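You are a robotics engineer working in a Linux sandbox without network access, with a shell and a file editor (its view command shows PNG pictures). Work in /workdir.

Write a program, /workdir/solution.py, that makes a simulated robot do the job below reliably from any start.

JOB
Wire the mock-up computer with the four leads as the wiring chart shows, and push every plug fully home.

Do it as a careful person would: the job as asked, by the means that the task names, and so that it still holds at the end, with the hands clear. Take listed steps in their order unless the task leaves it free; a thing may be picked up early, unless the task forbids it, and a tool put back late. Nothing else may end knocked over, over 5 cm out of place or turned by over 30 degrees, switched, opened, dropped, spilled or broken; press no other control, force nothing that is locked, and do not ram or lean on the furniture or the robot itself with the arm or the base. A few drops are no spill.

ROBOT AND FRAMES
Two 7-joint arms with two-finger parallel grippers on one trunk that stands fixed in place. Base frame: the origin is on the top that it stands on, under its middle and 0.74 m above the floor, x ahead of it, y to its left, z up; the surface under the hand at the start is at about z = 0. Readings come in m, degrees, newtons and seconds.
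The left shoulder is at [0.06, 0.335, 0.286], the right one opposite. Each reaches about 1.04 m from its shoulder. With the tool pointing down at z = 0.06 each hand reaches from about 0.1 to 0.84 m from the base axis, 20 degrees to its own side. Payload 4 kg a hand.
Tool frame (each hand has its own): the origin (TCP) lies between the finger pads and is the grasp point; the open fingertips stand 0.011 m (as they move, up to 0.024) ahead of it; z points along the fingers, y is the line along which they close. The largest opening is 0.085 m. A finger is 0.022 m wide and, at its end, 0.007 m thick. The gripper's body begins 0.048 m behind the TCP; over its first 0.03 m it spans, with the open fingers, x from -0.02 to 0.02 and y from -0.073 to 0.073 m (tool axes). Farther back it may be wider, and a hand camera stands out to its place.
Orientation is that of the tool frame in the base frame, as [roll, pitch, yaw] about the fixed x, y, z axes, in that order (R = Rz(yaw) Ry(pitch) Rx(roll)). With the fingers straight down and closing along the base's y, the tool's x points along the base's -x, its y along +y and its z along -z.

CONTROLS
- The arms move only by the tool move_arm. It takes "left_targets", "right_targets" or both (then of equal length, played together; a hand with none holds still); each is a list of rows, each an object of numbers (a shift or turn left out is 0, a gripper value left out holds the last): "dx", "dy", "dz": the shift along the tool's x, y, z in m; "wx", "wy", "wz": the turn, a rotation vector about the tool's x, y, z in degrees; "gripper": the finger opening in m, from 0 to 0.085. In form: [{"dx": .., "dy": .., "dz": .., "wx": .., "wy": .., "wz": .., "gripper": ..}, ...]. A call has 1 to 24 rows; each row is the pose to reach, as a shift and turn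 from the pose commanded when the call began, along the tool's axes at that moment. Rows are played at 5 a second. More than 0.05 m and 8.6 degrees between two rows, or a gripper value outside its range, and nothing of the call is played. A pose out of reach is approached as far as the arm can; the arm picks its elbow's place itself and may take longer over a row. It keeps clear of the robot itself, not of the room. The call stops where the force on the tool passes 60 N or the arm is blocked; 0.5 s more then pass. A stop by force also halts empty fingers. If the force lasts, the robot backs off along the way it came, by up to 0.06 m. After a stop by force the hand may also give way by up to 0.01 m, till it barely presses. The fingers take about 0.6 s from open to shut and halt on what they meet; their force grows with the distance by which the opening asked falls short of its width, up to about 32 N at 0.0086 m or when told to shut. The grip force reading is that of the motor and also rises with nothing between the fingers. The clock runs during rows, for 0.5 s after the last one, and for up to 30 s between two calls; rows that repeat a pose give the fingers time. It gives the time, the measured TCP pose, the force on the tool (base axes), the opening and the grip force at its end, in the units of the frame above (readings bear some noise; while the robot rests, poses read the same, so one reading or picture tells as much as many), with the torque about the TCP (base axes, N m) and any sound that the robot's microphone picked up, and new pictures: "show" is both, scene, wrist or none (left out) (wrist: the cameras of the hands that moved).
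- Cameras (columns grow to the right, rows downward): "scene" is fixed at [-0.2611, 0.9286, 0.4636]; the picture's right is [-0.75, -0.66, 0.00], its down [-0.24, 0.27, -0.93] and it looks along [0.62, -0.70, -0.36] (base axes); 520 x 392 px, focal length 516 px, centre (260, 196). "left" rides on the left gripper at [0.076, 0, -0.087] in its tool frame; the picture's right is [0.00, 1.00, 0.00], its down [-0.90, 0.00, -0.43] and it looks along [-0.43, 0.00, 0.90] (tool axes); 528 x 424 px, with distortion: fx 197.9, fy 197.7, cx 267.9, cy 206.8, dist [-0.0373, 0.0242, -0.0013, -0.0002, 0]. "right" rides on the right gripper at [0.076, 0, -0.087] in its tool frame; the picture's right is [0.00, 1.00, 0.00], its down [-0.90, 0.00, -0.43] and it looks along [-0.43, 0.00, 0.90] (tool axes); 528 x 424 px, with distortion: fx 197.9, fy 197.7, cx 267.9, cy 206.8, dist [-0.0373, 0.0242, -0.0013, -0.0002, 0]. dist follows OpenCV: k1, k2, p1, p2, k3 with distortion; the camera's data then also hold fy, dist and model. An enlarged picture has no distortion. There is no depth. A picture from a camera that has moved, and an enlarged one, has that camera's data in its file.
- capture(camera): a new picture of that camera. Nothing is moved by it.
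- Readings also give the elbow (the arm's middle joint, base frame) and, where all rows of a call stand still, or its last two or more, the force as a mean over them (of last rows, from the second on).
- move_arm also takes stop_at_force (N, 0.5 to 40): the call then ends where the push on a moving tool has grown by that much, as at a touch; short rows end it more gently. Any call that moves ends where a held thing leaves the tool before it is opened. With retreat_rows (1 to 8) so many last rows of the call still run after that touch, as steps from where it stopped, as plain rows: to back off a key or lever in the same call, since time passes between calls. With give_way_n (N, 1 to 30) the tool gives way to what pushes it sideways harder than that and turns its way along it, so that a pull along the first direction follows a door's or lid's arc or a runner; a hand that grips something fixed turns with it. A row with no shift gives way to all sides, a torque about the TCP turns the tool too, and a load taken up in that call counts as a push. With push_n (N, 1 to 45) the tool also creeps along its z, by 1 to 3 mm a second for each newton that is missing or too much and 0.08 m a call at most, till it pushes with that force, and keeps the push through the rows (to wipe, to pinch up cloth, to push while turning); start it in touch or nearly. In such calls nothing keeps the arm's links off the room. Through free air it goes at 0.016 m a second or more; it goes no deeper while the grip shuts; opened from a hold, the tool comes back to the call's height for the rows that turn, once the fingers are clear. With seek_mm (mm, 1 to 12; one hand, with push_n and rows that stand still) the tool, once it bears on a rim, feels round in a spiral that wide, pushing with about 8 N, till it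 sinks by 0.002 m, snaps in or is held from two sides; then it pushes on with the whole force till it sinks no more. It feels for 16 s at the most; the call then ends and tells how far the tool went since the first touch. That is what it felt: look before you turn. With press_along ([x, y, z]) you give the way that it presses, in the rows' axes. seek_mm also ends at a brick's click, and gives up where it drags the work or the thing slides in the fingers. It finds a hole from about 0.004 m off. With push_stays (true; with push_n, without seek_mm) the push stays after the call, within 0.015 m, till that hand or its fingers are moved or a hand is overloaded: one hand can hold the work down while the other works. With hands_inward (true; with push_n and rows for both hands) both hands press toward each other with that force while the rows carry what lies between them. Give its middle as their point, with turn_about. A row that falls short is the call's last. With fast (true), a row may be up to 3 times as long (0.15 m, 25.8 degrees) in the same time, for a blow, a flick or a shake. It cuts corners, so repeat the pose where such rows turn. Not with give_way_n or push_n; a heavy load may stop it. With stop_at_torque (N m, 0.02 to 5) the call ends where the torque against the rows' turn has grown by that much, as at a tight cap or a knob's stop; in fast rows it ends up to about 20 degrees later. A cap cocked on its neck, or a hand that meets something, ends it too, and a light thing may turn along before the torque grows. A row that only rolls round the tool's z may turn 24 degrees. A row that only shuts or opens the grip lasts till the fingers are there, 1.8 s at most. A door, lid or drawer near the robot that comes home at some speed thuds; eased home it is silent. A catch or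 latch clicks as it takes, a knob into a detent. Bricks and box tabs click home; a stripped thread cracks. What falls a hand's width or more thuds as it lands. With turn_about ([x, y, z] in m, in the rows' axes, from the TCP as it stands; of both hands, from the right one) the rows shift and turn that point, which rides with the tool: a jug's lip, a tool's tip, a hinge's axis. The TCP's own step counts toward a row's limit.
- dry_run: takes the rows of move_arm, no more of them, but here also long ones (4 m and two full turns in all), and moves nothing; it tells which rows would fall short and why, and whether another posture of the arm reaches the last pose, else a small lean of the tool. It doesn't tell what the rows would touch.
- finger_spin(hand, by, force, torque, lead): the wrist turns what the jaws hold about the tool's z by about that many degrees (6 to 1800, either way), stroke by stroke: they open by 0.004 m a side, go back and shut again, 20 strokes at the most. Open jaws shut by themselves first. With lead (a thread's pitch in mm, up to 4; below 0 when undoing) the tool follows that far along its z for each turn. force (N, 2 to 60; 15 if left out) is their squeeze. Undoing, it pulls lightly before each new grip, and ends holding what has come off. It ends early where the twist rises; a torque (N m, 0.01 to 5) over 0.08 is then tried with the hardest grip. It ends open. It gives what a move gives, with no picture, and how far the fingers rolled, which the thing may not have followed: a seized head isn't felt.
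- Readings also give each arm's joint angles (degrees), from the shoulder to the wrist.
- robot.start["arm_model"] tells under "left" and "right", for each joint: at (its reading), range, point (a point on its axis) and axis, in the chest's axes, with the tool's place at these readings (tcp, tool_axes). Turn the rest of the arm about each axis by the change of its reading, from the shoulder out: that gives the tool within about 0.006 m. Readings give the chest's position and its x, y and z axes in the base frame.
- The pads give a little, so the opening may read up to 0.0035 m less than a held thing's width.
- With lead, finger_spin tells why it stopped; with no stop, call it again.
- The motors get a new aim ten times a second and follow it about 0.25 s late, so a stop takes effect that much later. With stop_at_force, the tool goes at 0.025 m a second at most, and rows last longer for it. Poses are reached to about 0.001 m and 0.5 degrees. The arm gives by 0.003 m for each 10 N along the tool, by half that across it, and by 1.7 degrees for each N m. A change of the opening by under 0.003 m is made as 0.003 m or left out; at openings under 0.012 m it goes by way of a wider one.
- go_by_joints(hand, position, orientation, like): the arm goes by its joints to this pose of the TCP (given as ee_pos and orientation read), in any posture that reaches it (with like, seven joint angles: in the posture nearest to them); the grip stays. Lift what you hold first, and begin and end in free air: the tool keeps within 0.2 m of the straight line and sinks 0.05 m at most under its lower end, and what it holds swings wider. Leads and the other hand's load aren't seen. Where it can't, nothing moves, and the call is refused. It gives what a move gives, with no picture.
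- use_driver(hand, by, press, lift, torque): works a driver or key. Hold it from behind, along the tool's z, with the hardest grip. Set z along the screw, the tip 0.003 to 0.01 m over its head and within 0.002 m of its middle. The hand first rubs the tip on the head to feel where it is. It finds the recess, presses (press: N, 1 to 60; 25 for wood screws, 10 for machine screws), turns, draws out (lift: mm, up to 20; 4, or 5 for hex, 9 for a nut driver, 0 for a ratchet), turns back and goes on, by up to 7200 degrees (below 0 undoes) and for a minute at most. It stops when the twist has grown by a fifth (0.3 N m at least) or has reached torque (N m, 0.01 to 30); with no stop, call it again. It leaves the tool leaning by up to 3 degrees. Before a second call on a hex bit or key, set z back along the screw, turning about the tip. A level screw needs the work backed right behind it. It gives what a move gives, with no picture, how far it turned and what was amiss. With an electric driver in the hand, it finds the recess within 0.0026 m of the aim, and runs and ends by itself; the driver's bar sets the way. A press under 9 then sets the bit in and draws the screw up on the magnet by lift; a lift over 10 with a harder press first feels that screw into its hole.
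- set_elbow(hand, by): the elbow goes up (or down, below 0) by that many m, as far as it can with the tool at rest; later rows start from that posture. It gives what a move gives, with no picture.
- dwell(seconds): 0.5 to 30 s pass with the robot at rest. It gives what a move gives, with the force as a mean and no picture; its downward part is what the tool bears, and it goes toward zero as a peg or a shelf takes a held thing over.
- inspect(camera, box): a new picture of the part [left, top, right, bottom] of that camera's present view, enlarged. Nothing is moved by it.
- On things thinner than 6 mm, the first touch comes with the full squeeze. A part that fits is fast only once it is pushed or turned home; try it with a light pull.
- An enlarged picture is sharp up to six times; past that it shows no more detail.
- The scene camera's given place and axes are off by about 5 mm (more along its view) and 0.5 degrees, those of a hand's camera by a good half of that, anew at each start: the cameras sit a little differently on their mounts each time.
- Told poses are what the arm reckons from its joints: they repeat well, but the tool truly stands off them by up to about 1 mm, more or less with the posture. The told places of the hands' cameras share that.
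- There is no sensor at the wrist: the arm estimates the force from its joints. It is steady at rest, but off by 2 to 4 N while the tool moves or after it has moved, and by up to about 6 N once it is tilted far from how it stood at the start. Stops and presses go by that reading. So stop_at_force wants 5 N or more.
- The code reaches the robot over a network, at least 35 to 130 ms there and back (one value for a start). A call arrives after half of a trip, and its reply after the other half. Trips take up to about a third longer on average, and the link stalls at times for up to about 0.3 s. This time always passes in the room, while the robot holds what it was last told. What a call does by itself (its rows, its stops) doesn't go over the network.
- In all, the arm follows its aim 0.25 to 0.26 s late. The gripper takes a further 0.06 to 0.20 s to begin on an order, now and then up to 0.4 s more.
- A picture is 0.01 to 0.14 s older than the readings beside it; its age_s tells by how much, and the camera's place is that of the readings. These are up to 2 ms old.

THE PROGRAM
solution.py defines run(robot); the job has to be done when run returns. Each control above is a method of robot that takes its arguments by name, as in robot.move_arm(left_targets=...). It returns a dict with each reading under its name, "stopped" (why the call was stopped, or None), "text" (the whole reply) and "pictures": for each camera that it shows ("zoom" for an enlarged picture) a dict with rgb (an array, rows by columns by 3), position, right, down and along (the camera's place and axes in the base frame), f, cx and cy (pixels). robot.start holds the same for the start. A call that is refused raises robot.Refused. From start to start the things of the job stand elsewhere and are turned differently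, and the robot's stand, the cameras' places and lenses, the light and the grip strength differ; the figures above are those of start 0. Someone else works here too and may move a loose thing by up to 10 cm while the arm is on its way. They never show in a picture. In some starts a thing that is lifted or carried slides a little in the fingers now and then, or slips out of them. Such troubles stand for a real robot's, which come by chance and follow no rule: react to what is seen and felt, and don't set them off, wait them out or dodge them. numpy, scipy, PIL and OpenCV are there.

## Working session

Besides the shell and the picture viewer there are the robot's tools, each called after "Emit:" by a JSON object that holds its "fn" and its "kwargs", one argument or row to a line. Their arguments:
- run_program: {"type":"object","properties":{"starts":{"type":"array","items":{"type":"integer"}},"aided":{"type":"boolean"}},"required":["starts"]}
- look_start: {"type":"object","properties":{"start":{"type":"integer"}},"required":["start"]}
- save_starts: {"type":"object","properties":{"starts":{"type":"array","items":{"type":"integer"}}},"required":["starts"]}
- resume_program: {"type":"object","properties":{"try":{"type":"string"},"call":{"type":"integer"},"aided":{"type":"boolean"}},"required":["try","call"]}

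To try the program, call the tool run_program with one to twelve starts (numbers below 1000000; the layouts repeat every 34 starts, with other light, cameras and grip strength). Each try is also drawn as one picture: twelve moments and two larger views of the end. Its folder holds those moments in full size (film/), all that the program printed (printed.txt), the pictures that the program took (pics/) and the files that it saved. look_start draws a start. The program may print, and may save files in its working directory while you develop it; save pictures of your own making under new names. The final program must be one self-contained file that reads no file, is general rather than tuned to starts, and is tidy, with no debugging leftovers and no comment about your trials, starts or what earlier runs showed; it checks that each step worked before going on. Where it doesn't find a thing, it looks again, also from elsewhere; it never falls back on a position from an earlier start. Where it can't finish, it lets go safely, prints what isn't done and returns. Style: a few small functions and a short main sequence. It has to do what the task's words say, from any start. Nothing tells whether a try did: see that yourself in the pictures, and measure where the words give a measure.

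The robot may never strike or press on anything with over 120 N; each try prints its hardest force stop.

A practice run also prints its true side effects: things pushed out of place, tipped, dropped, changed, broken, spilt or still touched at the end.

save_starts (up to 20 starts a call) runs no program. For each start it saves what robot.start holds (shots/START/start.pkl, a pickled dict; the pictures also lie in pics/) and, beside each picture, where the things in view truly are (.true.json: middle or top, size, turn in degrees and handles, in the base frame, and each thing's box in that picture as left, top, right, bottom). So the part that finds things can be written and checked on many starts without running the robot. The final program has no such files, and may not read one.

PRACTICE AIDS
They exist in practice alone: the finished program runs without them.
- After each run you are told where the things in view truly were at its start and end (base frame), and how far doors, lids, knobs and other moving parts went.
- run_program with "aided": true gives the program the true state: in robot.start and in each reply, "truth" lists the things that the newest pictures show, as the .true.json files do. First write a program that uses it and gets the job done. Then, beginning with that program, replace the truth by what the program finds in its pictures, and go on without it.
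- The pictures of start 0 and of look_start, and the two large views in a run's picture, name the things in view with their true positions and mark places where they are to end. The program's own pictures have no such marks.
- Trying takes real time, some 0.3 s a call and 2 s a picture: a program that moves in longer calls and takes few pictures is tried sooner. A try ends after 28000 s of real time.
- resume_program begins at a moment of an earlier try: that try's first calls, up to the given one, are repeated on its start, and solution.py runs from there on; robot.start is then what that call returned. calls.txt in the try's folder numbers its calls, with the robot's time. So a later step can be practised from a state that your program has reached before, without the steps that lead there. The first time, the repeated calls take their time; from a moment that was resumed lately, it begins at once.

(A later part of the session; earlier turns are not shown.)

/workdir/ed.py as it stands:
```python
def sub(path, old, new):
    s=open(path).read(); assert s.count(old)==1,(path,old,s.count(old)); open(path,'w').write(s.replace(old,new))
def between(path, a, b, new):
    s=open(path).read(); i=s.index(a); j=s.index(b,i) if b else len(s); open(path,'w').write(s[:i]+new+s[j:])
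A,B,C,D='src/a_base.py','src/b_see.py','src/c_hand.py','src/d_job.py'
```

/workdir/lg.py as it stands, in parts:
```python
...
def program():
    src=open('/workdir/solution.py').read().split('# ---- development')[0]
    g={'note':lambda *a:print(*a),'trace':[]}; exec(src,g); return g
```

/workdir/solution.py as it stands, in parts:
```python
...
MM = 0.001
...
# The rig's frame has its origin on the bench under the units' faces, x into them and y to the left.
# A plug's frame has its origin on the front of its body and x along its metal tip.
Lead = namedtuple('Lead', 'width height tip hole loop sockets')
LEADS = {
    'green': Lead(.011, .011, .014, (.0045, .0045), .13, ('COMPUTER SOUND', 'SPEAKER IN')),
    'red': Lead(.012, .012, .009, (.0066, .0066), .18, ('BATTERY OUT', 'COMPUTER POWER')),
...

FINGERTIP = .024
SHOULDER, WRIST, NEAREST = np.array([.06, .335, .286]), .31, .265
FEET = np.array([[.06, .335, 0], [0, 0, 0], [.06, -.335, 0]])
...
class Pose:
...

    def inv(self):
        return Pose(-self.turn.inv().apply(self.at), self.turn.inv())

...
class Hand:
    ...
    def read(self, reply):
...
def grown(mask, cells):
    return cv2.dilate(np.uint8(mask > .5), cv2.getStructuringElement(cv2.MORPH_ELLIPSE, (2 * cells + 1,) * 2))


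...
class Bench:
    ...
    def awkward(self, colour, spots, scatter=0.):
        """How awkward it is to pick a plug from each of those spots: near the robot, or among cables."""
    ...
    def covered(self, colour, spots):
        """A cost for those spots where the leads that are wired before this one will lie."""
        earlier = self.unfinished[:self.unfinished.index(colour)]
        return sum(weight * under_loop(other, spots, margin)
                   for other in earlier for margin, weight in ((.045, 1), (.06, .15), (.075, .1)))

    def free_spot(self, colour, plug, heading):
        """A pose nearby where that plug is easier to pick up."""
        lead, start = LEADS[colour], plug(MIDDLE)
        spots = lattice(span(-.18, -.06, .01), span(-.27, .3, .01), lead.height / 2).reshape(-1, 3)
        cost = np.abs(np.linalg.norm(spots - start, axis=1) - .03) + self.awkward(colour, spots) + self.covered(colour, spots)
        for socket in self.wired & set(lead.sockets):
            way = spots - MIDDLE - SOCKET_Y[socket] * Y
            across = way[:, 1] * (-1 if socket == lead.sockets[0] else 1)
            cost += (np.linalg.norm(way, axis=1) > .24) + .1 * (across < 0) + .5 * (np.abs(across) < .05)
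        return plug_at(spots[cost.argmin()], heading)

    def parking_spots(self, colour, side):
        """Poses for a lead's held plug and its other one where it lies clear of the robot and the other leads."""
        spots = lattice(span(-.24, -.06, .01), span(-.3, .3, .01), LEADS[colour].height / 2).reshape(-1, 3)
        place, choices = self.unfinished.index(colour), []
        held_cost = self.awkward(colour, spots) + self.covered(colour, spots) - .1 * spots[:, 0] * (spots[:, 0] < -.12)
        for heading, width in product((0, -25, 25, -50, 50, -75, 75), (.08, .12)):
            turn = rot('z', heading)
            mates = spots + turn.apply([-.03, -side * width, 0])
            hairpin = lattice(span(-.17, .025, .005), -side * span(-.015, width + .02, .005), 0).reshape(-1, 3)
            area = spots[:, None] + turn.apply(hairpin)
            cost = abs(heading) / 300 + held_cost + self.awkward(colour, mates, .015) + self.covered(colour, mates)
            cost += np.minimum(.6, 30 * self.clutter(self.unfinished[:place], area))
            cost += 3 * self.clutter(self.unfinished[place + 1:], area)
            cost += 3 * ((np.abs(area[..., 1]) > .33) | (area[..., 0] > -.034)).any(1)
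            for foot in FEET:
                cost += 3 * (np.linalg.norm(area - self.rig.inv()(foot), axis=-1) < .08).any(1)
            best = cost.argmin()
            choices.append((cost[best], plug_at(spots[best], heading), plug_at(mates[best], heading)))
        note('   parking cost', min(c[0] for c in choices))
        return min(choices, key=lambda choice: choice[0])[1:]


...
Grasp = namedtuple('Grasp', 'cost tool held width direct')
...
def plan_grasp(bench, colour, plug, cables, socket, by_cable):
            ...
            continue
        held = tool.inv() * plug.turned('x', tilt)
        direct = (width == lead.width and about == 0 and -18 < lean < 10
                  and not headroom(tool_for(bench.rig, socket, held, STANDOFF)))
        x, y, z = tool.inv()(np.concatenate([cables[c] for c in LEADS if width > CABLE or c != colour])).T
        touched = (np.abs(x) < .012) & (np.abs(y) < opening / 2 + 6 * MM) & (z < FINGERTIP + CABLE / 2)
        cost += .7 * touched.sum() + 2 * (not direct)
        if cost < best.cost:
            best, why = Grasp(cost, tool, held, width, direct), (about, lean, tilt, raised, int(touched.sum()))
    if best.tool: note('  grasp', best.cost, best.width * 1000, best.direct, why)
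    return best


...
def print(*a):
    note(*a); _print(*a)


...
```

```bash
cd /workdir && python - <<'EOF'
from ed import *
sub(D,'''        held_cost = self.awkward(colour, spots) + self.covered(colour, spots) - .1 * spots[:, 0] * (spots[:, 0] < -.12)
''','''        far_back = -spots[:, 0] * (spots[:, 0] < -.12)
        held_cost = self.awkward(colour, spots) + self.covered(colour, spots) + .1 * far_back
''')
sub(D,'''        cost = np.abs(np.linalg.norm(spots - start, axis=1) - .03) + self.awkward(colour, spots) + self.covered(colour, spots)
''','''        cost = np.abs(np.linalg.norm(spots - start, axis=1) - .03)
        cost += self.awkward(colour, spots) + self.covered(colour, spots)
''')
EOF
cat > final.py <<'EOF'
import re,ast
src=''.join(open('src/'+n+'.py').read() for n in ('a_base','b_see','c_hand','d_job'))
src=src.replace("best, why = Grasp(cost, tool, held, width, direct), (about, lean, tilt, raised, int(touched.sum()))","best = Grasp(cost, tool, held, width, direct)")
out=[l for l in src.split('\n') if not re.search(r'\bnote\(|trace\.append',l)]
src='\n'.join(out).rstrip('\n')+'\n'
src=re.sub(r'\n{4,}','\n\n\n',src)
ast.parse(src); assert not re.search(r'\b(note|trace|why|truth)\b',src)
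open('solution.py','w').write(src)
print(len(out),'lines; long:',[i+1 for i,l in enumerate(src.split('\n')) if len(l)>120])
EOF
python final.py; python -m pyflakes solution.py 2>&1 | head; python -m pycodestyle --max-line-length=120 solution.py 2>&1 | head; sed -n '/^# -* the arm/,$p' solution.py | sed -n '90,700p'
```

```text
1021 lines; long: []
python3.13: No module named pyflakes
python3.13: No module named pycodestyle

# ---------------------------------------------------------------- looking around

def find_rig(hand):
    """The rig's rough pose, from above."""
    for y in (.2, .35, .05):
        if not hand.travel(Pose([.38, y, .36], down())):
            continue
        view = hand.look()
        bench = lattice(span(.25, .34, .005), span(.07, .35, .005), 0)
        hand.wood = view.wood = np.median(sample(view.rgb, view.project(bench)), (0, 1))
        rig, fit = match_rig(view, [.43, .2, 0], (.14, .32), 4 * MM)
        if fit > .2:
            hand.travel(Pose(rig([-.09, 0, .27]), down()))
            rig, fit = match_rig(hand.look(), rig.at, (.025, .025), MM)
        if fit > .3:
            yield rig


def measure_rig(hand):
    """The rig's exact pose from close views of its sockets, which also calibrate the camera."""
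    stations = ((0, .10, .06), (-30, .05, .07), (30, .05, .07), (0, .01, .07))
    for rough in find_rig(hand):
        pictures = []
        for socket, (heading, back, up) in zip(SOCKET_Y, stations[:1] + stations * 2):
            middle = socket_pose(rough, socket).at
            hand.travel(Pose(middle, down(heading)) * Pose([back, 0, -up]))
            pictures.append(hand.look_at(middle, .03).picture)
        rig, mount, found = fit_rig(rough, pictures)
        if found >= 6:
            hand.mount = mount
            return rig
    raise Setback('the rig was not found')


def under_loop(colour, points, margin):
    """Whether points (rig's frame) lie in or by the loop that this lead makes once it is wired."""
    left, right = (SOCKET_Y[socket] for socket in LEADS[colour].sockets)
    across = np.abs(points[..., 1] - (left + right) / 2) / ((left - right) / 2 + margin)
    back = np.clip(-points[..., 0] - .04, 0, None) / (LEADS[colour].loop - .04 + margin)
    return across ** 1.7 + back ** 1.7 < 1


def grown(mask, cells):
    return cv2.dilate(np.uint8(mask > .5), cv2.getStructuringElement(cv2.MORPH_ELLIPSE, (2 * cells + 1,) * 2))


def survey(hand, rig, shift):
    """Two views from above: of the bench's left half and of its right half."""
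    views = []
    for side in (1, -1):
        station = Pose(rig(shift + [-.10, side * .17, .25]), down())
        if not hand.travel(station, grip=OPEN):
            hand.take_posture()
            hand.travel(station, grip=OPEN)
        views.append(hand.look_at(rig([-.15, side * .19, 0]), .2))
    return views


def looks_taken(view, rig, socket):
    """Whether the socket's colour shows where its plug would be."""
    body = lattice(span(-BODY, -.016, MM), span(-.003, .003, MM), 0)
    return view.shows(COLOUR_AT[socket], socket_pose(rig, socket)(body)).mean() > .4


class Bench:
    """A map of the leads in front of the rig, and the loose plugs in it (rig's frame)."""
    STEP = 2 * MM

    def __init__(self, views, rig, wired):
        self.rig, self.wired = rig, wired
        self.cells = lattice(span(-.35, -.012, self.STEP), span(-.42, .42, self.STEP), .006)
        self.maps = {colour: np.zeros(self.cells.shape[:2], np.float32) for colour in LEADS}
        points, left = rig(self.cells), self.cells[..., 1] > 0
        for (view, half), colour in product(zip(views, (left, ~left)), LEADS):
            seen = view.shows(colour, points) * half
            for socket in wired & set(LEADS[colour].sockets):
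                seen[in_line_with(view, colour, socket_pose(rig, socket), points, 4 * MM)] = 0
            self.maps[colour] += seen
        self.plugs = {colour: self.find_plugs(colour) for colour in LEADS}
        self.loose = [colour for colour in LEADS if len(self.empty(colour)) == 2]
        self.unfinished = [colour for colour in LEADS if len(self.empty(colour)) == 1] + self.loose

    def empty(self, colour):
        return [socket for socket in LEADS[colour].sockets if socket not in self.wired]

    def find_plugs(self, colour):
        wanted, plugs = len(self.empty(colour)), []
        if wanted:
            fit, heading = match_plug(self.maps[colour], self.STEP, LEADS[colour].width, span(-180, 170, 10))
            fit[self.cells[..., 0] > -.022] = 0
        while len(plugs) < wanted and fit.max() > .4:
            cell = np.unravel_index(fit.argmax(), fit.shape)
            plugs.append(plug_at(self.cells[cell], heading[cell]))
            for x in (-.015, -.03):
                fit[np.linalg.norm(self.cells - plugs[-1]([x, 0, 0]), axis=-1) < .014] = 0
        return plugs

    def side_of(self, colour, plug):
        """A lead is bent like a hairpin: 1 for its left plug, -1 for its right one."""
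        rest = [other.at for other in self.plugs[colour] if other is not plug] or self.cells[self.maps[colour] > .5]
        return 1 if plug.inv()(rest)[:, 1].mean() < 0 else -1

    def crosses(self, top, below):
        """Whether the one lead is seen to cut the other one in pieces."""
        _, pieces, sizes, _ = cv2.connectedComponentsWithStats(np.uint8(self.maps[below] > .5))
        _, joints = cv2.connectedComponents(grown(self.maps[top], 2) & grown(self.maps[below], 6))
        both = (pieces > 0) & (joints > 0) & (sizes[pieces, cv2.CC_STAT_AREA] >= 8)
        return len(set(zip(joints[both], pieces[both]))) > len(set(joints[both]))

    def in_the_way(self, colour):
        """The loose leads with a plug that this one would cover once it is wired."""
        return [other for other in self.loose if other != colour
                and any(under_loop(colour, plug(SPINE), .025).any() for plug in self.plugs[other])]

    def clutter(self, colours, points):
        """For each set of points, the share of them that those leads take up."""
        taken = np.float32(sum(self.maps[colour] for colour in colours) + np.zeros(self.cells.shape[:2]))
        return sample(taken, (points - self.cells[0, 0])[..., 1::-1] / self.STEP).mean(1)

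    def awkward(self, colour, spots, scatter=0.):
        """How awkward it is to pick a plug from each of those spots: near the robot, or among cables."""
        cost = sum(3 * np.clip(radius + scatter - np.linalg.norm(self.rig(spots) - foot, axis=1), 0, None)
                   for foot, radius in zip(FEET, (.26, .21, .21)))
        patch = lattice(span(-.06, .06, 3 * MM), span(-.06, .06, 3 * MM), 0).reshape(-1, 3)
        for radius in (.02, .03, .03 + scatter):
            disc = patch[np.linalg.norm(patch, axis=1) < radius]
            cost += self.clutter(set(LEADS) - {colour}, spots[:, None] + disc)
        return cost

    def other_end(self, colour, plug, side, socket):
        """Where a lead's second plug has to land while its first goes into that socket, and what that costs.

        There is no landing if it can as well stay where it lies."""
        seat = MIDDLE + SOCKET_Y[socket] * Y
        offsets = lattice(span(-.11, -.07, .01), span(.1, .2, .01), 0).reshape(-1, 3)
        spots = seat + offsets * [1, -side, 1]
        cost = .2 + self.awkward(colour, spots, .015) + np.linalg.norm(offsets - [-.085, .12, 0], axis=1)
        options = [(cost.min(), plug_at(spots[cost.argmin()], 0))]
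        crossed = any(self.crosses(other, colour) for other in self.loose if other != colour)
        for mate in self.plugs[colour]:
            way = seat - mate(MIDDLE)
            spread = min(side * way[1], side * mate.inv()(seat)[1] + .015)
            if mate is not plug and not crossed and spread > .04 and np.linalg.norm(way) < .26:
                options.append((self.awkward(colour, mate(MIDDLE)[None])[0] + abs(spread - .14) / 2, None))
        return min(options, key=lambda option: option[0])

    def covered(self, colour, spots):
        """A cost for those spots where the leads that are wired before this one will lie."""
        earlier = self.unfinished[:self.unfinished.index(colour)]
        return sum(weight * under_loop(other, spots, margin)
                   for other in earlier for margin, weight in ((.045, 1), (.06, .15), (.075, .1)))

    def free_spot(self, colour, plug, heading):
        """A pose nearby where that plug is easier to pick up."""
        lead, start = LEADS[colour], plug(MIDDLE)
        spots = lattice(span(-.18, -.06, .01), span(-.27, .3, .01), lead.height / 2).reshape(-1, 3)
        cost = np.abs(np.linalg.norm(spots - start, axis=1) - .03)
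        cost += self.awkward(colour, spots) + self.covered(colour, spots)
        for socket in self.wired & set(lead.sockets):
            way = spots - MIDDLE - SOCKET_Y[socket] * Y
            across = way[:, 1] * (-1 if socket == lead.sockets[0] else 1)
            cost += (np.linalg.norm(way, axis=1) > .24) + .1 * (across < 0) + .5 * (np.abs(across) < .05)
        return plug_at(spots[cost.argmin()], heading)

    def parking_spots(self, colour, side):
        """Poses for a lead's held plug and its other one where it lies clear of the robot and the other leads."""
        spots = lattice(span(-.24, -.06, .01), span(-.3, .3, .01), LEADS[colour].height / 2).reshape(-1, 3)
        place, choices = self.unfinished.index(colour), []
        far_back = -spots[:, 0] * (spots[:, 0] < -.12)
        held_cost = self.awkward(colour, spots) + self.covered(colour, spots) + .1 * far_back
        for heading, width in product((0, -25, 25, -50, 50, -75, 75), (.08, .12)):
            turn = rot('z', heading)
            mates = spots + turn.apply([-.03, -side * width, 0])
            hairpin = lattice(span(-.17, .025, .005), -side * span(-.015, width + .02, .005), 0).reshape(-1, 3)
            area = spots[:, None] + turn.apply(hairpin)
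            cost = abs(heading) / 300 + held_cost + self.awkward(colour, mates, .015) + self.covered(colour, mates)
            cost += np.minimum(.6, 30 * self.clutter(self.unfinished[:place], area))
            cost += 3 * self.clutter(self.unfinished[place + 1:], area)
            cost += 3 * ((np.abs(area[..., 1]) > .33) | (area[..., 0] > -.034)).any(1)
            for foot in FEET:
                cost += 3 * (np.linalg.norm(area - self.rig.inv()(foot), axis=-1) < .08).any(1)
            best = cost.argmin()
            choices.append((cost[best], plug_at(spots[best], heading), plug_at(mates[best], heading)))
        return min(choices, key=lambda choice: choice[0])[1:]


def look_closely(hand, colour, plug, least):
    """The plug's exact pose and the cables around it, from three views that it has to fit at least that well."""
    middle, views = plug([-.03, 0, 0]) * [1, 1, 0], []
    for station in ([-.02, .05, .2], [-.11, 0, .2], [-.02, -.05, .2]):
        hand.travel(Pose(middle + station - down().apply(hand.camera.at), down()))
        views.append(hand.look_at(middle, .06))
    plug, fit = measure_plug(views, colour, plug(MIDDLE))
    if fit < least:
        raise Setback(f'the {colour} plug is not where it was seen')
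    return plug, cable_points(views, colour, plug)


# ---------------------------------------------------------------- picking up and putting down

Grasp = namedtuple('Grasp', 'cost tool held width direct')


def hits_rig(rig, wired, tool, opening):
    """Whether the hand would touch the rig there, or on its way down a plug that is already wired."""
    corners = np.r_[lattice((-.011, .011), (-.007 - opening / 2, .007 + opening / 2), (FINGERTIP, -.01)).reshape(-1, 3),
                    lattice((-.02, .02), (-.06, .06), -.045).reshape(-1, 3),
                    lattice((-.04, .10), (-.04, .04), -.08).reshape(-1, 3)]
    tool = rig.inv() * tool
    x, _, z = tool(corners).T
    if ((x > -.016) & (z < .018) | (x > -.003) & (z < .067) | (x > .035) & (z < .14)).any():
        return True
    across = [SOCKET_Y[socket] + side * LEADS[COLOUR_AT[socket]].width / 2 for socket in wired for side in (1, -1)]
    x, y, z = tool.inv()(lattice(span(-.045, 0, .015), across, (.01, .025, .04)).reshape(-1, 3)).T
    return ((np.abs(x) < .018) & (np.abs(y) < opening / 2 + .016 + .7 * np.clip(.012 - z, 0, None))).any()


def grasp_at(hold, width, about, lean, tilt, raised):
    """The tool's pose for a grip there, leaning along the plug and tilted across it."""
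    on_body, slope = width > CABLE, np.radians(lean)
    depth = ((2.5 - 2 * raised) * MM if on_body else 6 * MM) - .011 * abs(np.sin(slope))
    back = np.clip(-.029 * np.tan(slope), 0, .009) * (about == 0)
    tool = hold * Pose([-back, 0, -depth], rot('x', tilt) * down(about, lean)) * Pose([0, 0, -FINGERTIP])
    tips = lattice((-.011, .011), (-.011 - width / 2, .011 + width / 2), FINGERTIP)
    return tool + Z * max(0, MM - tool(tips)[..., 2].min())


def plan_grasp(bench, colour, plug, cables, socket, by_cable):
    """The best grasp: on the body, fit for plugging in if possible, else on a free stretch of the cable."""
    lead, best, options = LEADS[colour], Grasp(np.inf, *[None] * 4), []
    quarters, roll = divmod(plug.angles()[0] + 45, 90)
    best_tilt = np.sign(roll - 45) * 12 * (abs(roll - 45) > 28)
    plug = Pose(plug.at, rot('xyz', plug.angles() * [0, 1, 1]))
    holds = [(plug * Pose(MIDDLE), lead.height if quarters % 2 else lead.width, 10 * by_cable)]
    holds += [(hold, CABLE, 4 + .2 * index) for index, hold in enumerate(follow_cable(cables[colour], plug))]
    for (hold, width, cost), about, lean, tilt, raised in product(
            holds, (0, 180), range(-36, 37, 4), range(-12, 13, 4), (0, 1)):
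        if width > CABLE or abs(tilt) < 5 and not raised:
            cost += about / 180 + .02 * abs(lean) + .1 * abs(tilt - best_tilt) + .3 * raised
            options.append((cost, hold, width, about, lean, tilt, raised))
    for cost, hold, width, about, lean, tilt, raised in sorted(options, key=lambda option: option[0]):
        if cost >= best.cost:
            break
        tool, opening = grasp_at(hold, width, about, lean, tilt, raised), width + 8 * MM
        if (not -165 < heading_of(tool) < min(100, 95 + 100 * tool.at[1]) or headroom(tool)
                or hits_rig(bench.rig, bench.wired, tool, opening)):
            continue
        held = tool.inv() * plug.turned('x', tilt)
        direct = (width == lead.width and about == 0 and -18 < lean < 10
                  and not headroom(tool_for(bench.rig, socket, held, STANDOFF)))
        x, y, z = tool.inv()(np.concatenate([cables[c] for c in LEADS if width > CABLE or c != colour])).T
        touched = (np.abs(x) < .012) & (np.abs(y) < opening / 2 + 6 * MM) & (z < FINGERTIP + CABLE / 2)
        cost += .7 * touched.sum() + 2 * (not direct)
        if cost < best.cost:
            best = Grasp(cost, tool, held, width, direct)
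    return best


def take(hand, grasp):
    """Grips the plug; tells where it sits in the tool's frame."""
    tool = grasp.tool
    above = tool + .015 * Z
    if not (hand.travel(tool + .09 * Z, grip=grasp.width + 8 * MM) and hand.move(above)):
        raise Setback('the hand did not get over the plug')
    for _ in range(2):
        hand.move(above)
        hand.move(tool, step=5 * MM, stop_at_force=8)
        if hand.pose.at[2] - tool.at[2] < 2.5 * MM:
            break
    else:
        raise Setback('something is in the way of the fingers')
    held = hand.pose.inv() * tool * grasp.held
    hand.squeeze(0)
    if not holding(hand, grasp.width):
        raise Setback('the fingers did not close on the plug')
    return Pose(held.at * [1, 0, 1] + grasp.held.at * Y, grasp.held.turn)


def holding(hand, width):
    return -3 * MM < hand.opening - width < 2.5 * MM


def aloft(tool):
    """The tool so high above that pose that a lead hangs clear. Far from the shoulder it leans outward."""
    outward = (tool.at - SHOULDER) * [1, 1, 0]
    reach = np.linalg.norm(outward)
    lean = Rot.from_rotvec(np.cross(outward / reach, Z) * np.clip(100 * (reach - .42), 0, 25), degrees=True)
    return Pose([*tool.at[:2], .42], lean * down(heading_of(tool)))


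def fly(hand, held, landing, side):
    """Lifts the whole lead by the held plug, lowers its other plug onto the landing, and lays it out sideways."""
    ahead = (hand.pose * held).turn.apply(X) * .06
    ahead[0] = max(ahead[0], .28 - hand.pose.at[0])
    top, high = aloft(hand.pose + ahead), aloft(landing * Pose([.073, -side * .012, 0]) * held.inv())
    low = landing * Pose([.05, side * .135, .055]) * held.inv()
    if not (hand.move(hand.pose + .07 * Z) and hand.move(top, stop_at_force=12)):
        raise Setback('the lead did not come free')
    if not (hand.travel(high, hold=6) and hand.move(high + -.07 * Z, low + headroom(low) * Z, step=.02)):
        raise Setback('the lead did not get to its place')


def put_down(hand, spot, held, lift):
    """Carries what the hand holds to the spot, that far above the bench, and lowers it."""
    tool = spot * held.inv()
    hand.move(Pose(hand.pose.at + Z * max(0, tool.at[2] + lift - hand.pose.at[2]), hand.pose.turn))
    hand.travel(tool + lift * Z)
    hand.move(tool + min(lift, .015) * Z)
    hand.move(tool + MM * Z, step=5 * MM, stop_at_force=8)


def let_go(hand):
    """Opens the fingers a little and rises clear."""
    hand.squeeze(min(OPEN, hand.opening + 8 * MM))
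    hand.move(hand.pose + Z * np.clip(.13 - hand.pose.at[2], 0, None))


def park(hand, bench, colour, end, held):
    """Lays the whole lead down where it is in no other one's way."""
    spot, landing = bench.parking_spots(colour, end.side)
    fly(hand, held, bench.rig * landing, end.side)
    put_down(hand, bench.rig * spot, held, .05)


def set_aside(hand, bench, colour, end, held):
    """Moves a plug to where it can be picked up well: lifted by its body, or dragged by its cable."""
    lead, heading, lift, roll = LEADS[colour], end.plug.angles()[2], 4 * MM, 0
    if end.grasp.width > CABLE:
        backwards = held.turn.apply(X)[0] > 0
        heading, lift = 30 if backwards else np.clip(heading, -30, 30), .06
        roll = 40 * end.side * (end.grasp.width != lead.width)
    spot = bench.free_spot(colour, end.plug, heading) * Pose([0, 0, 7 * MM * bool(roll)], rot('x', roll))
    put_down(hand, bench.rig * spot, held, lift)


# ---------------------------------------------------------------- plugging in

def tool_for(rig, socket, held, gap):
    """The tool's pose with the held plug's tip that far in front of the socket."""
    return socket_pose(rig, socket) * Pose([-gap - LEADS[COLOUR_AT[socket]].tip, 0, 0]) * held.inv()


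def check_hold(hand, colour, held):
    """Where the plug sits in the fingers now. It may have slid, or sagged at its tail, which shows more of its tip."""
    if not holding(hand, LEADS[colour].width):
        raise Setback(f'the {colour} plug slipped out')
    expected, hidden = hand.pose * held, (-.0265, -.0015)
    view = hand.look_at(expected(MIDDLE), .028)
    level, _ = fit_plug([view], colour, expected, (2, 1.5, .3, .3, 1, 1.5), hidden)
    tip = find_tip(view, LEADS[colour], level)
    fits = [fit_plug([view], colour, expected.turned('y', -sag), (3, 1.5, 1, .3, 10, 1.5), hidden, [tip])
            for sag in (0, 25)]
    plug, fit = max(fits, key=lambda found: found[1] + .05 * (found is fits[0]))
    sag = -(expected.inv() * plug).angles()[1]
    if sag > 15 or fit < .5:
        raise Setback(f'the {colour} plug has slid in the fingers')
    return hand.pose.inv() * (plug if sag > 4 else level)


def push(hand, touch, inward, tip):
    """Pushes the plug in from just before the touching pose; tells whether it went home.

    The arm gives under the load, so each step turns the tool back and yields to side forces."""
    home, side = False, np.zeros(3)
    for _ in range(24):
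        turn = touch.turn * hand.pose.turn.inv() * hand.aim.turn
        if not hand.play([Pose(hand.aim.at + 2.5 * MM * inward + .2 * MM * side, turn)] * 2):
            break
        load, depth = -hand.force @ inward, (hand.pose.at - touch.at) @ inward
        side = (hand.force + load * inward) * (load > 5)
        home = hand.snapped or (-2 * MM < depth - tip < 3 * MM and load > 28)
        if home or load > (34 if depth > 2 * MM else 20) or depth > tip + 3 * MM:
            break
    hand.move(hand.pose)
    return home


def plug_in(hand, rig, socket, held):
    """Aims the held plug at the socket and pushes it home, feeling around the aim if it misses."""
    colour, inward = COLOUR_AT[socket], rig.turn.apply(X)
    for offset in ((0, 0), (0, 0), (0, 1.8), (0, -1.8), (1.5, 0), (-1.5, 0), (0, 3.6), (0, -3.6)):
        hand.move(tool_for(rig, socket, held, STANDOFF))
        held = check_hold(hand, colour, held)
        if not hand.move(tool_for(rig, socket, held, .008)):
            raise Setback(f'the hand did not get to {socket}')
        middle = socket_pose(rig, socket).at
        found, fit = match_socket(hand.look_at(middle, .025), rig, socket, 2.5 * MM)
        touch = tool_for(rig, socket, held, 0) + (found - middle) * (fit > .8) + np.r_[0, offset] * MM
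        hand.move(touch + -4 * MM * inward)
        hand.move(touch + -1.5 * MM * inward)
        if push(hand, touch, inward, LEADS[colour].tip):
            return
    raise Setback(f'the {colour} plug does not go into {socket}')


def plug_in_socket(hand, rig, socket):
    """The pose of the plug that sticks in that socket, if there is one."""
    colour, seat = COLOUR_AT[socket], socket_pose(rig, socket)
    for heading in (0, 20, -20):
        hand.travel(Pose(seat([-.025, 0, .085]), down(heading)), grip=.05)
        view = hand.look_at(seat(MIDDLE), .035)
        if not looks_taken(view, rig, socket):
            break
        for gap in (2 * MM, 9 * MM):
            plug, fit = fit_plug([view], colour, seat * Pose([-gap, 0, 0]), (4, 1, .3, 1, 2, 3), hidden=(-.012, 1))
            if fit > .6:
                return plug
    return None


def is_home(hand, rig, socket):
    """Looks whether the socket's plug is fully home; one that stands out is pushed in again."""
    lead = LEADS[COLOUR_AT[socket]]
    for again in (True, True, True, False):
        plug = plug_in_socket(hand, rig, socket)
        if plug is None or (socket_pose(rig, socket).inv() * plug).at[0] > -1.6 * MM:
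            return plug is not None
        if again:
            tool = plug * Pose([-.017, 0, .021], down(lean=-4))
            with suppress(Setback):
                held = take(hand, Grasp(0, tool, tool.inv() * plug, lead.width, True))
                if not push(hand, tool_for(rig, socket, held, 0), rig.turn.apply(X), lead.tip):
                    plug_in(hand, rig, socket, held)
            let_go(hand)
    return False


def connect(hand, bench, colour, end, held):
    """Takes the held plug to its socket, with the whole lead if that has to move, and plugs it in."""
    rig = bench.rig
    if end.landing:
        fly(hand, held, rig * end.landing, end.side)
    clear = hand.pose + Z * max(0, .1 - hand.pose.at[2])
    if not (hand.move(clear) and hand.travel(tool_for(rig, end.socket, held, STANDOFF) + .05 * Z)):
        raise Setback(f'the {colour} plug did not get to {end.socket}')
    plug_in(hand, rig, end.socket, held)


# ---------------------------------------------------------------- the job

End = namedtuple('End', 'cost plug side socket landing grasp')


def look_around(hand, rig, wired, shift):
    """Maps the bench; a socket that doesn't look as expected gets a close look."""
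    if hand.joints[1] < 0:
        hand.take_posture()
    views = survey(hand, rig, shift)
    for socket, y in SOCKET_Y.items():
        if looks_taken(views[y < 0], rig, socket) != (socket in wired):
            (wired.add if is_home(hand, rig, socket) else wired.discard)(socket)
    return Bench(views, rig, wired)


def next_lead(bench, parkings):
    """The lead to work on, and whether it only has to make way."""
    colour = min(bench.unfinished, key=lambda colour: (colour in bench.loose, bool(bench.in_the_way(colour))))
    blocking = [other for other in bench.in_the_way(colour) if parkings[other] < 3]
    return (blocking[-1], True) if blocking else (colour, False)


def choose_end(hand, bench, colour, attempt):
    """The lead's handiest plug, with its socket and a grasp. Each new attempt goes about it in another way."""
    sockets, by_cable, ends, inspected = bench.empty(colour), attempt % 3 == 2, [], []
    for plug in bench.plugs[colour]:
        side = bench.side_of(colour, plug)
        socket = sockets[0 if side > 0 else -1]
        cost, landing = bench.other_end(colour, plug, side, socket) if colour in bench.loose else (0, None)
        ends.append(End(cost + bench.awkward(colour, plug(MIDDLE)[None])[0], plug, side, socket, landing, None))
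    for end in sorted(ends, key=lambda end: end.cost, reverse=attempt % 2 == 1):
        plug, cables = look_closely(hand, colour, bench.rig * end.plug, least=.2 if by_cable else .45)
        grasp = plan_grasp(bench, colour, plug, cables, end.socket, by_cable)
        if grasp.tool is not None:
            inspected.append(end._replace(plug=bench.rig.inv() * plug, grasp=grasp))
        if grasp.cost < 1.5:
            break
    if not inspected:
        raise Setback(f'no {colour} plug is in sight and in reach')
    return min(inspected, key=lambda end: end.grasp.cost)


def work_on(hand, bench, colour, make_way, attempt):
    """One step for this lead: it is parked, or one of its plugs is laid ready or plugged in."""
    end = choose_end(hand, bench, colour, attempt)
    step = connect if end.grasp.direct and not make_way else park if colour in bench.loose else set_aside
    held = take(hand, end.grasp)
    try:
        step(hand, bench, colour, end, held)
    except Setback:
        if hand.opening > 2 * MM and 'left the tool' not in hand.stopped:
            hand.move(hand.pose + X * min(0, -.06 - bench.rig.inv()(hand.pose.at)[0]))
            put_down(hand, bench.rig * bench.free_spot(colour, bench.rig.inv() * hand.pose * held, 0), held, .07)
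        raise
    let_go(hand)
    if step is connect:
        if not is_home(hand, bench.rig, end.socket):
            raise Setback(f'the {colour} plug did not stay in {end.socket}')
        bench.wired.add(end.socket)


def wire(hand, rig, wired):
    """Works through the leads, looking anew before each step, and checks every plug at the end."""
    attempt, parkings = 0, Counter()
    shifts = np.array([(0, 0, 0), (-.05, .06, .03), (-.05, -.06, .03)])
    for _ in range(50):
        bench = look_around(hand, rig, wired, shifts[attempt % 3])
        try:
            if bench.unfinished:
                colour, make_way = next_lead(bench, parkings)
                work_on(hand, bench, colour, make_way, attempt)
                parkings[colour] += make_way
            attempt = 0
        except Setback as setback:
            print(f'Trying again: {setback}.')
            attempt += 1
            let_go(hand)
        if len(wired) == len(SOCKET_Y):
            wired -= {socket for socket in sorted(wired, key=SOCKET_Y.get) if not is_home(hand, rig, socket)}
        if len(wired) == len(SOCKET_Y):
            return


def run(robot):
    hand, wired = Hand(robot, 'left'), set()
    try:
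        Hand(robot, 'right').move(Pose([.25, -.5, .42], down(-40)))
        hand.take_posture()
        wire(hand, measure_rig(hand), wired)
    except (Setback, robot.Refused) as trouble:
        print(f'Giving up: {trouble}.')
        let_go(hand)
    hand.travel(Pose([.3, hand.pose.at[1], .3], down()), grip=OPEN)
    missing = [socket for socket in SOCKET_Y if socket not in wired]
    print('Not done: no plug is home in ' + ', '.join(missing) + '.' if missing else 'All eight plugs are home.')
```

```bash
cd /workdir && python - <<'EOF'
from ed import *
sub(A,'''    def inv(self):''','''    def __sub__(self, shift):
        return Pose(self.at - shift, self.turn)

    def inv(self):''')
sub(A,'''# A plug's frame has its origin on the front of its body and x along its metal tip.
''','''# A plug's frame has its origin on the front of its body and x along its metal tip.
# Each lead has its plugs' and its sockets' sizes, how far its loop stands out once it is wired,
# and the two sockets, left then right, that the wiring chart joins with it.
''')
sub(A,'''FINGERTIP = .024
''','''# The robot: the closed fingertips ahead of the TCP, the wrist behind it, and how near that gets to the shoulder.
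FINGERTIP = .024
''')
s=open(D).read()
s=s.replace('high + -.07 * Z','high - .07 * Z').replace('touch + -4 * MM','touch - 4 * MM').replace('touch + -1.5 * MM','touch - 1.5 * MM').replace('plug_in_socket','plug_seen_in')
s=s.replace('''def grown(mask, cells):
''','''def grown(mask, cells):
''')
open(D,'w').write(s)
EOF
python final.py; grep -n '+ -' solution.py; sed -n 1,45p solution.py; python - <<'EOF'
import ast,re
src=open('/workdir/solution.py').read(); t=ast.parse(src)
names=[n.name for n in ast.walk(t) if isinstance(n,(ast.FunctionDef,ast.ClassDef))]
for n in t.body:
    if isinstance(n,ast.Assign): names+=[x.id for x in ast.walk(n.targets[0]) if isinstance(x,ast.Name)]
    if isinstance(n,(ast.Import,ast.ImportFrom)): names+=[a.asname or a.name for a in n.names]
print([n for n in names if len(re.findall(r'\b'+n+r'\b',src))<2])
for f in ast.walk(t):
    if isinstance(f,ast.FunctionDef):
        st={x.id for x in ast.walk(f) if isinstance(x,ast.Name) and isinstance(x.ctx,ast.Store)}|{a.arg for a in f.args.args}
        ld={x.id for x in ast.walk(f) if isinstance(x,ast.Name) and isinstance(x.ctx,ast.Load)}
        if st-ld-{'_','self'}: print(f.name,st-ld)
EOF
cp solution.py final_v4.py
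```

```text
1027 lines; long: []
"""Wires the mock-up computer with its four leads, using the left arm and the camera on its hand."""
from collections import Counter, namedtuple
from contextlib import suppress
from functools import cached_property
from itertools import product

import cv2
import numpy as np
from scipy.optimize import least_squares
from scipy.spatial.transform import Rotation as Rot

MM = 0.001
X, Y, Z = np.eye(3)

# The rig's frame has its origin on the bench under the units' faces, x into them and y to the left.
# A plug's frame has its origin on the front of its body and x along its metal tip.
# Each lead has its plugs' and its sockets' sizes, how far its loop stands out once it is wired,
# and the two sockets, left then right, that the wiring chart joins with it.
Lead = namedtuple('Lead', 'width height tip hole loop sockets')
LEADS = {
    'green': Lead(.011, .011, .014, (.0045, .0045), .13, ('COMPUTER SOUND', 'SPEAKER IN')),
    'red': Lead(.012, .012, .009, (.0066, .0066), .18, ('BATTERY OUT', 'COMPUTER POWER')),
    'yellow': Lead(.021, .011, .009, (.0152, .0057), .165, ('COMPUTER VIDEO', 'MONITOR IN')),
    'blue': Lead(.017, .010, .009, (.0132, .0057), .19, ('DRIVE DATA', 'COMPUTER USB')),
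}
SOCKET_Y = {'DRIVE DATA': .177, 'MONITOR IN': -.157, 'COMPUTER VIDEO': .031, 'COMPUTER USB': .069,
            'BATTERY OUT': .244, 'COMPUTER POWER': .107, 'COMPUTER SOUND': -.045, 'SPEAKER IN': -.277}
SOCKET_Z = .034
COLOUR_AT = {name: colour for colour, lead in LEADS.items() for name in lead.sockets}
BODY, RELIEF, CABLE = .0288, .0101, .004
MIDDLE = np.array([-.015, 0, 0])
SPINE = np.array([[.009, 0, 0], MIDDLE, [-BODY, 0, 0]])

# The robot: the closed fingertips ahead of the TCP, the wrist behind it, and how near that gets to the shoulder.
FINGERTIP = .024
SHOULDER, WRIST, NEAREST = np.array([.06, .335, .286]), .31, .265
FEET = np.array([[.06, .335, 0], [0, 0, 0], [.06, -.335, 0]])
POSTURE = [-45, 20, -45, 120, -145, -50, -20]
OPEN, STANDOFF = .085, .035


class Setback(Exception):
    """A step didn't work."""


['run', '__call__', '__mul__', '__add__', '__sub__']
```

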